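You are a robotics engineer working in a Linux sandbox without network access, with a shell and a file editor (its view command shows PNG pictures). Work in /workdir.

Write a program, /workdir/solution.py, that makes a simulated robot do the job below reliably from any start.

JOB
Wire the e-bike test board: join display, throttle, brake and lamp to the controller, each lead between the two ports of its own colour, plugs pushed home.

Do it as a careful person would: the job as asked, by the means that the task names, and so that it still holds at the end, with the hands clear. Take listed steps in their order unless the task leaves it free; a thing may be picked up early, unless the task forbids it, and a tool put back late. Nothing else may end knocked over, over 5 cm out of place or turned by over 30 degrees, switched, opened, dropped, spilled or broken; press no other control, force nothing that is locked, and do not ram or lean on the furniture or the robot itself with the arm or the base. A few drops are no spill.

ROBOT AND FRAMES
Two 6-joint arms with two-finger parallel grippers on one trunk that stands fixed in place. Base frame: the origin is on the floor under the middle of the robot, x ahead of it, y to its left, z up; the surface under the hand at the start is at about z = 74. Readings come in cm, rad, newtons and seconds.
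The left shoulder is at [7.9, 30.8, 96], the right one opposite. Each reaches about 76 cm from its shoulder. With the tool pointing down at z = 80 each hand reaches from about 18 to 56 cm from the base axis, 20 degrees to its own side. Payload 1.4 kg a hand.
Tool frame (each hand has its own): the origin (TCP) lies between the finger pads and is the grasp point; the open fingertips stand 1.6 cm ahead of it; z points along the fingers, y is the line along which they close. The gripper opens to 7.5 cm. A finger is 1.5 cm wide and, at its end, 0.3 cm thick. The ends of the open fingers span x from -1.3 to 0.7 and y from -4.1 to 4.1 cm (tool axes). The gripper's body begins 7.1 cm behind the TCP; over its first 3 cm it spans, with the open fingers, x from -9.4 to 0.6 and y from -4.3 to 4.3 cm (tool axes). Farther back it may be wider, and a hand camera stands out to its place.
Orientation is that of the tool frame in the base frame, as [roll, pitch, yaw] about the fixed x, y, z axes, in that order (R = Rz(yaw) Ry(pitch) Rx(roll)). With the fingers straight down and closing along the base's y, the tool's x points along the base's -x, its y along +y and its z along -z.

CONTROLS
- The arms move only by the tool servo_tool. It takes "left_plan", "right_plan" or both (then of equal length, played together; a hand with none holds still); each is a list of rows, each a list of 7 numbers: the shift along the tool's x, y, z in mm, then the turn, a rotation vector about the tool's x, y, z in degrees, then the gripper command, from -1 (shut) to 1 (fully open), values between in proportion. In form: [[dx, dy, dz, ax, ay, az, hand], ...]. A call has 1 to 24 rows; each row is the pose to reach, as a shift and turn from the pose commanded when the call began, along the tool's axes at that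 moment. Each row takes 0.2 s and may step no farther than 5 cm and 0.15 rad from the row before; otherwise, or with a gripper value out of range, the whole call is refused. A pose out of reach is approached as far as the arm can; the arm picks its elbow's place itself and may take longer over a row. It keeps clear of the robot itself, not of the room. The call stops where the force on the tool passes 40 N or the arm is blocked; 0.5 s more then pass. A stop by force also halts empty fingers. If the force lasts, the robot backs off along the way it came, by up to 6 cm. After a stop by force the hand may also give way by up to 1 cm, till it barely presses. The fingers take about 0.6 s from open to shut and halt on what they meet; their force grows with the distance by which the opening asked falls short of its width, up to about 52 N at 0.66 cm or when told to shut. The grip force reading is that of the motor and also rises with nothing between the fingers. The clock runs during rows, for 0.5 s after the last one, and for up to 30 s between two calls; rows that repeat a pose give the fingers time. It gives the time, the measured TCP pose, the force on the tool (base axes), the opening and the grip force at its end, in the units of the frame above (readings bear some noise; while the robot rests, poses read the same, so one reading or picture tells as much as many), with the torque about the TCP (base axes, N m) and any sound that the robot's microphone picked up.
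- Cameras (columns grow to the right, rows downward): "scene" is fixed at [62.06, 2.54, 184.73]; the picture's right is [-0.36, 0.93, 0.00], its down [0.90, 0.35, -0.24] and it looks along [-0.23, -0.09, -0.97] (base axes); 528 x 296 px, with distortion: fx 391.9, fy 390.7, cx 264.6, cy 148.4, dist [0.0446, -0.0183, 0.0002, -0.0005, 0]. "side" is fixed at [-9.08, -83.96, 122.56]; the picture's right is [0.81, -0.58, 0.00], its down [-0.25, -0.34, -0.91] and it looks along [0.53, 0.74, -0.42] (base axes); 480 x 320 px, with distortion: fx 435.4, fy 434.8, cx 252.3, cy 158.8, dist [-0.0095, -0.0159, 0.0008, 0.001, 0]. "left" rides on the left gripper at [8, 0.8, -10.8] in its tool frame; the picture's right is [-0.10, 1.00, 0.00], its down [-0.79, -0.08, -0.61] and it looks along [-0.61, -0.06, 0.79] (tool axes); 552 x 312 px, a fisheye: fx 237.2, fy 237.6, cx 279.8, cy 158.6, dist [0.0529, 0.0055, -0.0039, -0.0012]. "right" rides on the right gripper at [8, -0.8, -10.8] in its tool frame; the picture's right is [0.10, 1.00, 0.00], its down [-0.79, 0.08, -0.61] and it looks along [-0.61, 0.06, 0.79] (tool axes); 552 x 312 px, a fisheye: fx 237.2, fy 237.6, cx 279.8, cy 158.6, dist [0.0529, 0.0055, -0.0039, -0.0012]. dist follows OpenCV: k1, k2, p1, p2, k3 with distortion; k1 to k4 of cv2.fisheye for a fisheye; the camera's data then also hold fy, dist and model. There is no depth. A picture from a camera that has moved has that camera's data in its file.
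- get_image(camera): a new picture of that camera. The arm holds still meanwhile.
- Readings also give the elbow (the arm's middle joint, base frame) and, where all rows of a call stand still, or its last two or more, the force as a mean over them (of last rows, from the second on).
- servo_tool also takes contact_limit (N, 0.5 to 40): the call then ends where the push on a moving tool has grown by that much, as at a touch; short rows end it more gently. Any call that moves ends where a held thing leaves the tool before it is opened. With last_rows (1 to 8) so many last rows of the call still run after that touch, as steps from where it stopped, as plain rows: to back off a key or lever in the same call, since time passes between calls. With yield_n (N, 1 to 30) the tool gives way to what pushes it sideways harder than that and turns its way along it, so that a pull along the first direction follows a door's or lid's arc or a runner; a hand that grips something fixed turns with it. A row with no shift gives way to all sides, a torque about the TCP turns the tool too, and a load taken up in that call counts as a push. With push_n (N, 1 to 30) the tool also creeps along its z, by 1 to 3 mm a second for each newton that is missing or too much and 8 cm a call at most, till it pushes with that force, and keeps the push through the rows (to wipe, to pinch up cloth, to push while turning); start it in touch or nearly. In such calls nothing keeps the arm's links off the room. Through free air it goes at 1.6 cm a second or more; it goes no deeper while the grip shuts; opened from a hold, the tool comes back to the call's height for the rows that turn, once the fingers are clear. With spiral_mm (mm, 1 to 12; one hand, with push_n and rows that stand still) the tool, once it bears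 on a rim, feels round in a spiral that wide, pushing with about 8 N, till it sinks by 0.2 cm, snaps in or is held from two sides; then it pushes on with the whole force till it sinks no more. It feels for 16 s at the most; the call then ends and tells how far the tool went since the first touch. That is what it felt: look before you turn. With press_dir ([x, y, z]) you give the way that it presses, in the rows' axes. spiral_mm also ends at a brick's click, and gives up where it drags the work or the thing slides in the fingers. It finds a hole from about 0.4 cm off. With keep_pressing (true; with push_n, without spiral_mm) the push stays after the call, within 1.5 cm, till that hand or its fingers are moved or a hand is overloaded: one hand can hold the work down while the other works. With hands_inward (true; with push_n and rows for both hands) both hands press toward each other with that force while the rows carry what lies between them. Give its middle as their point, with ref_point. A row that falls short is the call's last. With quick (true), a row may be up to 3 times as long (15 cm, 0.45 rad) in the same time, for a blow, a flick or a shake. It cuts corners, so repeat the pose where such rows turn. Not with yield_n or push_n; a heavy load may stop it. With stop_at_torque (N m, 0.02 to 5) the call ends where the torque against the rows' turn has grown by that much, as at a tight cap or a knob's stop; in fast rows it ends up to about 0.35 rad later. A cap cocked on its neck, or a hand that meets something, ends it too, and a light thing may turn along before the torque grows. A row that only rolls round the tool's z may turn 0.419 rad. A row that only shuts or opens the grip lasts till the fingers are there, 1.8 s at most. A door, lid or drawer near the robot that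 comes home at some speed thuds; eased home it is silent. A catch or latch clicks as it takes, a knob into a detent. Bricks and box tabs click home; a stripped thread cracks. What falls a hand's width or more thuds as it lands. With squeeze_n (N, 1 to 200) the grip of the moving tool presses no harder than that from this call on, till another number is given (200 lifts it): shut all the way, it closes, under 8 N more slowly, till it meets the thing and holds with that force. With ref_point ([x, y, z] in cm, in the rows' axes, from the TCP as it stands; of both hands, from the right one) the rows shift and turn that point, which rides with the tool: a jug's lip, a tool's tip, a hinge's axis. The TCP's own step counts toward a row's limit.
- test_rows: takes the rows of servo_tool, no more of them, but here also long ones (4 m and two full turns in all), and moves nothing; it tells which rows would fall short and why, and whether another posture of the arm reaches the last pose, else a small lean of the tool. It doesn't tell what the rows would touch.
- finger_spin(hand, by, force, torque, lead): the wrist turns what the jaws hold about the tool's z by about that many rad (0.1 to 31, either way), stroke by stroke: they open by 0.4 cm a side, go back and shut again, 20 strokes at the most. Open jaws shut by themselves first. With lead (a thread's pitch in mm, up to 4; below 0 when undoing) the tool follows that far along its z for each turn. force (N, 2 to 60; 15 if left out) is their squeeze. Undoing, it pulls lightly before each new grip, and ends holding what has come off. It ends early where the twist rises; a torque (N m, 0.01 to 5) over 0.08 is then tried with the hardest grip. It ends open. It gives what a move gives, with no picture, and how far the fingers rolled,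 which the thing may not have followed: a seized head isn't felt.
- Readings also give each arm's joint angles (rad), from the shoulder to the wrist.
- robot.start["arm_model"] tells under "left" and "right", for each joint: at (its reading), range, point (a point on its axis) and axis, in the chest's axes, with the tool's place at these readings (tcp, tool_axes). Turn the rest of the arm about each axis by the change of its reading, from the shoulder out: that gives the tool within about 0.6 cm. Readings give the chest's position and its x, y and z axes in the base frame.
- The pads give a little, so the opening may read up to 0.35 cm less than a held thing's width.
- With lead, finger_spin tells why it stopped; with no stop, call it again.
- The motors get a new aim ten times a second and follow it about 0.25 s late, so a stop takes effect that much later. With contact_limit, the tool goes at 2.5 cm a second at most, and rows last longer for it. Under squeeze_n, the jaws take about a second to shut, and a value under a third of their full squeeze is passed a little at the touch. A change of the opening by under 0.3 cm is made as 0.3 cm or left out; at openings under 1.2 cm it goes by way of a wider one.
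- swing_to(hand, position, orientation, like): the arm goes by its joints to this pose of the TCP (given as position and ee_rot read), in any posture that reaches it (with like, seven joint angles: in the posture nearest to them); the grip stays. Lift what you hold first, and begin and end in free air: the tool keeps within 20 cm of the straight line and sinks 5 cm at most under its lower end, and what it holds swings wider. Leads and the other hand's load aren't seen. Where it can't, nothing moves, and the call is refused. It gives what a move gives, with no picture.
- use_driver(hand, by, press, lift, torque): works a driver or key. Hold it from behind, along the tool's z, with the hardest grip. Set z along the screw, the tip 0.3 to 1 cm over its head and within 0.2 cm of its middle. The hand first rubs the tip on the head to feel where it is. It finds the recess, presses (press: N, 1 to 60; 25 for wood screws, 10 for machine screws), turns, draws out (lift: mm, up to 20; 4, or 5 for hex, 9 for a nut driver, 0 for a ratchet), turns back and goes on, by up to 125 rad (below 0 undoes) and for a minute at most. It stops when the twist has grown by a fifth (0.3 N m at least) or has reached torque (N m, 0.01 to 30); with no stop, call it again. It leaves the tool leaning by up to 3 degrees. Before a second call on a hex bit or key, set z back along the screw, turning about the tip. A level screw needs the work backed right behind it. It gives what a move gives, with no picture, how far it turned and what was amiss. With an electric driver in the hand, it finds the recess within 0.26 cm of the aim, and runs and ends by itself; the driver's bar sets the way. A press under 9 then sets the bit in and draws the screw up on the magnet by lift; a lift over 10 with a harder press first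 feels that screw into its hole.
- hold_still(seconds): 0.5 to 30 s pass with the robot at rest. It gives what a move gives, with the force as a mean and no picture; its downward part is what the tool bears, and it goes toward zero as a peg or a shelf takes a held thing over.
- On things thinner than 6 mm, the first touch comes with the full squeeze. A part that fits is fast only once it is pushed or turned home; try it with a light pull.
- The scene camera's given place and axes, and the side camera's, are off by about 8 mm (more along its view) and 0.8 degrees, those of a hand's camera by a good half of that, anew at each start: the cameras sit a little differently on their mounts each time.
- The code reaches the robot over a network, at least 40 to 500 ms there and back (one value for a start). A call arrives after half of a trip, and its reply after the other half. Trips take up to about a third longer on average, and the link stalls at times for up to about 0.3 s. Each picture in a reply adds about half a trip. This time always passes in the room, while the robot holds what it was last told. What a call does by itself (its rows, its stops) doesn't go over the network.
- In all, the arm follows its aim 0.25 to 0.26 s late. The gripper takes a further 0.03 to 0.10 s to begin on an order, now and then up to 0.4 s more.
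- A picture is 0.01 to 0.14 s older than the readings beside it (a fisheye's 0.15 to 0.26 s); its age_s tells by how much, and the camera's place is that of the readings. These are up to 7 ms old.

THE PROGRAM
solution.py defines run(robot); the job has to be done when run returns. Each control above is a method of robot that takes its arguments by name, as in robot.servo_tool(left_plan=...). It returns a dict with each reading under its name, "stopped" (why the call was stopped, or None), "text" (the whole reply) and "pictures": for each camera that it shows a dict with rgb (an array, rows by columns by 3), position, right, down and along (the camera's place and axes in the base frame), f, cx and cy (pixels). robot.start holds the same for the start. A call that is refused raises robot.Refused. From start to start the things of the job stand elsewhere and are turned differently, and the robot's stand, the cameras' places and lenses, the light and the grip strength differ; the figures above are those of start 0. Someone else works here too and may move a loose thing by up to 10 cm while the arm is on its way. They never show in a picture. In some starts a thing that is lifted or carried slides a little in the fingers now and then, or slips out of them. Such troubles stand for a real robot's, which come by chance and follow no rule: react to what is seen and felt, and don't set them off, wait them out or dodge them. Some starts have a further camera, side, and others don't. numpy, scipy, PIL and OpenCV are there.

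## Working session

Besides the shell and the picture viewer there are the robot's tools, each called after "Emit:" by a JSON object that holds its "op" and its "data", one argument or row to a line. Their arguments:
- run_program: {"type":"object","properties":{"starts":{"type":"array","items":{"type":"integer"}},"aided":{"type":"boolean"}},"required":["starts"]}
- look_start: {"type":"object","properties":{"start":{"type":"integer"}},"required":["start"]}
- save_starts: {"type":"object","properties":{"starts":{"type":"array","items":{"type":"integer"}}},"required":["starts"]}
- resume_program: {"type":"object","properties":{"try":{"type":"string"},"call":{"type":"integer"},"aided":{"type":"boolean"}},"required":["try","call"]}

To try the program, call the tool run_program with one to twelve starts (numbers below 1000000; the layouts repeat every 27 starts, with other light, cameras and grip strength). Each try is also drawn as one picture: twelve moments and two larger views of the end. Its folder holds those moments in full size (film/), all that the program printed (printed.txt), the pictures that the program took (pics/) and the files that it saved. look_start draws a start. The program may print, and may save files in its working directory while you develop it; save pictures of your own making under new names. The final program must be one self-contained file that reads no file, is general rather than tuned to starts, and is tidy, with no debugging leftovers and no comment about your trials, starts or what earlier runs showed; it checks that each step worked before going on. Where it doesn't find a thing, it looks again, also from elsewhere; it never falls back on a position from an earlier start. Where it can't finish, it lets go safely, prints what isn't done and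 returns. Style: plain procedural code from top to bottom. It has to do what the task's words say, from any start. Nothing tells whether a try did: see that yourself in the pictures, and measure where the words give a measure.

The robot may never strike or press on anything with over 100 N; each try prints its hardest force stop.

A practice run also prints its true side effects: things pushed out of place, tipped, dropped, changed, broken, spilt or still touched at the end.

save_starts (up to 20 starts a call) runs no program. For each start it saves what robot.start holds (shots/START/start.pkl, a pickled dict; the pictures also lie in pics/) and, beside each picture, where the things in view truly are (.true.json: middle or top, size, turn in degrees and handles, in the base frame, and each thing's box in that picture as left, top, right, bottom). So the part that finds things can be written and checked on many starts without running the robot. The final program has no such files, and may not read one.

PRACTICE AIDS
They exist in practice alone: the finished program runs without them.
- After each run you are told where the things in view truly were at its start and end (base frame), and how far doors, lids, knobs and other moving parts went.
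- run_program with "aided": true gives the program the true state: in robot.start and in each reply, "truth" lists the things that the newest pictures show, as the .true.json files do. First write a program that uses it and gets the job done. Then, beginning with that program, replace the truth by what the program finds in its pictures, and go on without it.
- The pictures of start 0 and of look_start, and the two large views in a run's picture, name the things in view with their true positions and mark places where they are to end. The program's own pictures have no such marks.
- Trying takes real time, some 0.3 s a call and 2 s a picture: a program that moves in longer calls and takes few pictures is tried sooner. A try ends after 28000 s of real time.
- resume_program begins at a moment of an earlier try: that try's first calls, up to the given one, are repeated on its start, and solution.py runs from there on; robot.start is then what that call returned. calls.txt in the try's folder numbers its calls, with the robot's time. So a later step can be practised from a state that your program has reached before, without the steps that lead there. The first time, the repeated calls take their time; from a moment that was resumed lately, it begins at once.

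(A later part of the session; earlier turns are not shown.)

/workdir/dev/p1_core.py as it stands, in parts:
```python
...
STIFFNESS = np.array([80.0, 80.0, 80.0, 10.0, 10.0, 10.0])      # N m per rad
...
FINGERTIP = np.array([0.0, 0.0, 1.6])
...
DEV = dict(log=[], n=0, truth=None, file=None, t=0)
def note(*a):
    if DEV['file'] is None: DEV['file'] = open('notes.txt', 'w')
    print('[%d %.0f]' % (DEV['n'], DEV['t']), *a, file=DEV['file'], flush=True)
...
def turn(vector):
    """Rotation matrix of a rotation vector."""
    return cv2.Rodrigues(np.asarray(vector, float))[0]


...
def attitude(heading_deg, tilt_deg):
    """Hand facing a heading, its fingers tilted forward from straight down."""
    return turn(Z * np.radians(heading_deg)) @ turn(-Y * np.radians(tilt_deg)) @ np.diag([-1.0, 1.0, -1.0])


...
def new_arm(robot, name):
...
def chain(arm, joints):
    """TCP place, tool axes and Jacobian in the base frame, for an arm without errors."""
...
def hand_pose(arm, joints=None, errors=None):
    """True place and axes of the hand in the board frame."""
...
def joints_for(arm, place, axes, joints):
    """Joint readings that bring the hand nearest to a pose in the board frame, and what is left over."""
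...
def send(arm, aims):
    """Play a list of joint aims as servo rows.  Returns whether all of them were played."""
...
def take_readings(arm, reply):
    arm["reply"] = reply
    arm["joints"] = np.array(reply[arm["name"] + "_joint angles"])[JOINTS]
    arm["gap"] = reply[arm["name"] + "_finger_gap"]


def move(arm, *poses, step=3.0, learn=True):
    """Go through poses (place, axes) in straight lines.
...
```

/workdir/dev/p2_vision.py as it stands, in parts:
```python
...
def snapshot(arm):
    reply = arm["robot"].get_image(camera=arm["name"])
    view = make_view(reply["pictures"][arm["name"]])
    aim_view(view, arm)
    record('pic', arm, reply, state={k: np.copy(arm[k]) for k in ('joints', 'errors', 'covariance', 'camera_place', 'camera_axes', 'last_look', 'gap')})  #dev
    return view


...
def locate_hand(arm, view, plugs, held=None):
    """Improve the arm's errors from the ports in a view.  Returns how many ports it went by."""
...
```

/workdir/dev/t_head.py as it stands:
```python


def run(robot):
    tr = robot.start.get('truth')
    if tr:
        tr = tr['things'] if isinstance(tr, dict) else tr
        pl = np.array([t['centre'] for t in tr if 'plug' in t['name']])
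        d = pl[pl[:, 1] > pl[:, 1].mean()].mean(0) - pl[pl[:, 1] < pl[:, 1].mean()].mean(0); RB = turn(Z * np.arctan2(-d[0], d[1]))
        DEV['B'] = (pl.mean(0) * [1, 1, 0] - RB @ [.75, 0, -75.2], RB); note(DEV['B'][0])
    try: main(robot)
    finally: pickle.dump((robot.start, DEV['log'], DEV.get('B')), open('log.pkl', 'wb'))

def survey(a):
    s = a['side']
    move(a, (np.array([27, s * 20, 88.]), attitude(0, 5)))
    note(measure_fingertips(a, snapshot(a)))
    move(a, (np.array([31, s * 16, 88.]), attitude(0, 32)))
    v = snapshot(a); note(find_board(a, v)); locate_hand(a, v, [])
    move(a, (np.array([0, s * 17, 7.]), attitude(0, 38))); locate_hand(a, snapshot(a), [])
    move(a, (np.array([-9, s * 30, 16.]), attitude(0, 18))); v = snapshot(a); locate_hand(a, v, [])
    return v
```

```bash
cd /workdir/dev; cat > t_pulse.py <<'EOF'

def bear(arm, q, f, point):
    pp, RR, J = chain(arm, q); f = turn(Z * arm['errors'][3]) @ f
    return J.T @ np.r_[f, np.cross(RR @ point, f)] / 100 / STIFFNESS

def board_now():
    t = [t for t in DEV['truth'] if 'board' in t['name']]
    return (t[0]['centre'], t[0]['yaw']) if t else None

def main(robot):
    L, R = arms = [new_arm(robot, n) for n in ('left', 'right')]
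    for a in arms:
        q, _ = joints_for(a, np.array([25, a['side'] * 38, 97.]), attitude(0, 10), a['joints']); p, Rh, _ = chain(a, q)
        r = robot.swing_to(hand=a['name'], position=p.tolist(), orientation=Rotation.from_matrix(Rh).as_euler('xyz').tolist(), like=np.insert(q, 2, 0).tolist())
        take_readings(a, r); a['aim'] = q; note(np.degrees(a['joints'] - q), r['time_s'])
    a = L; survey(a); a['opening'] = 0.0
    def at(spot, Rr): return np.array(spot, float) - Rr @ FINGERTIP, Rr
    spot = np.array([10.5, 9, 6.]); Rr = attitude(0, 58)
    move(a, at(spot + [-1, 0, 6], Rr)); move(a, at(spot + Z * 1.5, Rr))
    for d in (.3, -.4): move(a, at(spot + Z * d, Rr), learn=False)
    q = a['joints'].copy()
    for hold in (1, 2, 4, 8):
        send(a, [q + bear(a, q, -Z * 15, FINGERTIP)])
        t = a['reply']['time_s']
        ok = send(a, [q + bear(a, q, -Z * F, FINGERTIP) for F in [22] + [32] * hold + [15, 15]]); note('pulse', hold, ok, a['reply']['time_s'] - t)
    send(a, [q]); move(a, at(spot + [-3, 0, 6], Rr))
    Rr = attitude(0, 48); spot = np.array([8.55, 34.6, 5.0])
    move(a, at(spot + [-5, 0, 3], Rr), at(spot - X * 2, Rr)); locate_hand(a, snapshot(a), [])
    for d in (-.5, .1, .5): move(a, at(spot + X * d, Rr), learn=False)
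    p0 = hand_pose(a)[0]; q = a['joints'].copy()
    for F in range(4, 27, 2):
        send(a, [q + bear(a, q, X * F, FINGERTIP)] * 3); v = snapshot(a); d = hand_pose(a)[0] - p0
        note(F, d, a['reply']['left_force'], board_now())
        if np.linalg.norm(d) > 2.2: break
    send(a, [a['joints']]); move(a, at(spot + [-5, 0, 3], Rr))
EOF
cat p1_core.py p2_vision.py t_head.py t_pulse.py > ../solution.py
```

```text
(no output)
```

Emit:
{"op": "run_program", "data": {
  "starts": [12,3],
  "aided": true
}}

```text
start 12: the program ran to its end; ended at 72 s after 51 calls; force stops 0; side effects: none; picture: runs/018_start12/film.png
truly, at the start (base frame, cm): green lead middle [40.0, 30.2, 75.5]; green plug middle [43.4, 40.6, 75.9], turned -1.0 degrees; green plug middle [36.9, 40.6, 75.9], turned -1.0 degrees; yellow lead middle [39.7, 7.7, 75.5]; yellow plug middle [43.1, 18.1, 75.9], turned -1.0 degrees; yellow plug middle [36.6, 18.2, 75.9], turned -1.0 degrees; red lead middle [39.5, -8.3, 75.5]; red plug middle [42.7, -18.7, 75.9], turned 179.0 degrees; red plug middle [36.2, -18.6, 75.9], turned 179.0 degrees; blue lead middle [39.3, -30.7, 75.5]; blue plug middle [42.4, -41.2, 75.9], turned 179.0 degrees; blue plug middle [35.9, -41.1, 75.9], turned 179.0 degrees; e-bike test board middle [38.9, -0.2, 81.9], turned -91.0 degrees; carton leaflet middle [68.9, 23.0, 87.3], turned -90.0 degrees; derailleur leaflet middle [68.9, -23.0, 87.3], turned -90.0 degrees
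truly, at the end (base frame, cm): green lead middle [43.9, 30.8, 75.5]; green plug middle [47.8, 41.0, 75.9], turned -3.0 degrees; green plug middle [41.3, 41.4, 75.9], turned -3.0 degrees; yellow lead middle [42.5, 8.4, 75.5]; yellow plug middle [46.4, 18.5, 75.9], turned -3.0 degrees; yellow plug middle [39.9, 19.0, 75.9], turned -4.0 degrees; red lead middle [41.5, -7.6, 75.5]; red plug middle [44.1, -18.1, 75.9], turned 176.0 degrees; red plug middle [37.6, -17.7, 75.9], turned 176.0 degrees; blue lead middle [40.1, -30.0, 75.5]; blue plug middle [42.6, -40.6, 75.9], turned 176.0 degrees; blue plug middle [36.2, -40.2, 75.9], turned 177.0 degrees; carton leaflet middle [69.6, 22.7, 87.3], turned -92.0 degrees; e-bike test board middle [41.3, 0.5, 81.9], turned -94.0 degrees

start 3: the program ran to its end; ended at 62 s after 49 calls; force stops 0; side effects: none; picture: runs/018_start3/film.png
truly, at the start (base frame, cm): green lead middle [46.2, 25.0, 75.5]; green plug middle [49.5, 35.4, 75.9], turned 0.0 degrees; green plug middle [43.0, 35.4, 75.9], turned 0.0 degrees; yellow lead middle [46.1, 2.5, 75.5]; yellow plug middle [49.4, 12.9, 75.9], turned 0.0 degrees; yellow plug middle [42.9, 12.9, 75.9], turned 0.0 degrees; red lead middle [46.1, -13.5, 75.5]; red plug middle [49.2, -23.9, 75.9], turned 180.0 degrees; red plug middle [42.7, -23.8, 75.9], turned 180.0 degrees; blue lead middle [46.0, -35.9, 75.5]; blue plug middle [49.1, -46.4, 75.9], turned 180.0 degrees; blue plug middle [42.6, -46.3, 75.9], turned 180.0 degrees; e-bike test board middle [45.3, -5.5, 81.9], turned -90.0 degrees; derailleur leaflet middle [73.9, -28.0, 87.3], turned -90.0 degrees; carton leaflet middle [73.9, 18.0, 87.3], turned -90.0 degrees
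truly, at the end (base frame, cm): green lead middle [49.7, 25.5, 75.5]; green plug middle [53.4, 35.8, 75.9], turned -2.0 degrees; green plug middle [46.9, 36.1, 75.9], turned -3.0 degrees; yellow lead middle [48.6, 3.1, 75.5]; yellow plug middle [52.4, 13.3, 75.9], turned -2.0 degrees; yellow plug middle [45.9, 13.6, 75.9], turned -3.0 degrees; red lead middle [47.8, -12.9, 75.5]; red plug middle [50.5, -23.4, 75.9], turned 177.0 degrees; red plug middle [44.0, -23.1, 75.9], turned 177.0 degrees; blue lead middle [46.7, -35.3, 75.5]; blue plug middle [49.4, -45.9, 75.9], turned 177.0 degrees; blue plug middle [42.9, -45.5, 75.9], turned 177.0 degrees; carton leaflet middle [74.9, 17.6, 87.3], turned -93.0 degrees; e-bike test board middle [47.5, -4.8, 81.9], turned -93.0 degrees
```

```bash
cd /workdir; for d in $(ls -d runs/* | tail -2); do echo $d; grep -v "locate\|tips\|True$" $d/notes.txt | cut -c1-200; done
```

```text
runs/018_start12
[0 0] [38.9  -0.25 75.2 ]
[0 0] [ 0.25  0.51 -0.78  1.54  1.23  2.83] 1.4
[0 0] [ 0.4   0.75 -1.03  1.43  1.64  2.91] 3.0
[4 9] board 10 8 [38.38 -0.67 75.27 -0.03] 0.4906282201472152
[14 28] pulse 1 True 2.8000000000000007
[16 32] pulse 2 True 3.0
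[18 35] TEXT ['stopped in row 9 (left hand): the arm was blocked (hand on something outside); the commanded pose is now the measured one']
[18 35] pulse 4 False 2.3999999999999986
[20 39] TEXT ['stopped in row 8 (left hand): the arm was blocked (hand on something outside); the commanded pose is now the measured one']
[20 39] pulse 8 False 2.200000000000003
[29 52] 4 [ 0.01 -0.23 -0.85] [-7.9, 0.7, 2.9] ([38.9, -0.2, 81.9], -91.0)
[31 54] 6 [ 0.02 -0.27 -0.89] [-9.3, -0.7, 3.2] ([38.9, -0.2, 81.9], -91.0)
[33 55] 8 [ 0.12 -0.25 -0.96] [-10.3, -0.3, 1.7] ([38.9, -0.2, 81.9], -91.0)
[35 57] 10 [ 0.16 -0.25 -0.93] [-11.6, 0.4, 2.7] ([38.9, -0.2, 81.9], -91.0)
[37 59] 12 [ 0.2  -0.26 -0.91] [-14.6, -0.6, 2.5] ([38.9, -0.2, 81.9], -91.0)
[39 61] 14 [ 0.33 -0.32 -0.82] [-16.2, -0.9, 1.9] ([38.9, -0.2, 81.9], -91.0)
[41 62] 16 [ 0.33 -0.32 -0.82] [-18.3, -0.1, 2.5] ([38.9, -0.2, 81.9], -91.0)
[43 64] 18 [ 0.35 -0.32 -0.81] [-17.7, 0.4, 2.0] ([38.9, -0.2, 81.9], -91.0)
[45 66] 20 [ 0.47 -0.3  -0.73] [-20.2, -0.5, 1.5] ([38.9, -0.2, 81.9], -91.0)
[47 68] 22 [6.11 0.18 4.11] [-9.2, 0.6, -4.2] ([41.3, 0.5, 81.9], -94.0)
runs/018_start3
[0 0] [45.3  -5.47 75.2 ]
[0 0] [ 0.23  0.88 -1.03  1.77  1.22  3.03] 1.4
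[0 0] [ 0.29  0.57 -1.19  2.05  1.24  2.97] 2.6
[4 8] board 9 8 [46.29 -5.   75.08  0.01] 0.251094995904964
[14 25] pulse 1 True 2.599999999999998
[16 28] pulse 2 True 2.8000000000000007
[18 32] pulse 4 True 3.1999999999999993
[20 36] TEXT ['stopped in row 9 (left hand): the arm was blocked (hand on something outside); the commanded pose is now the measured one']
[20 36] pulse 8 False 2.4000000000000057
[29 47] 4 [ 0.08 -0.09 -0.45] [-9.5, -0.4, 1.9] ([45.3, -5.5, 81.9], -90.0)
[31 49] 6 [ 0.09 -0.08 -0.48] [-11.0, 1.1, 1.7] ([45.3, -5.5, 81.9], -90.0)
[33 50] 8 [ 0.13 -0.09 -0.46] [-13.3, 1.1, 2.4] ([45.3, -5.5, 81.9], -90.0)
[35 52] 10 [ 0.25 -0.1  -0.37] [-16.1, 0.2, 2.6] ([45.3, -5.5, 81.9], -90.0)
[37 53] 12 [ 0.25 -0.02 -0.37] [-17.1, -0.8, 1.8] ([45.3, -5.5, 81.9], -90.0)
[39 54] 14 [ 0.37 -0.07 -0.28] [-19.1, 0.6, 1.8] ([45.3, -5.5, 81.9], -90.0)
[41 56] 16 [ 0.39 -0.07 -0.27] [-19.7, 0.1, 1.6] ([45.3, -5.5, 81.9], -90.0)
[43 57] 18 [ 0.47 -0.1  -0.27] [-21.3, 0.1, 2.1] ([45.3, -5.5, 81.9], -90.0)
[45 58] 20 [ 5.67 -0.16  4.25] [-11.5, 0.6, -2.7] ([47.5, -4.8, 81.9], -93.0)
```

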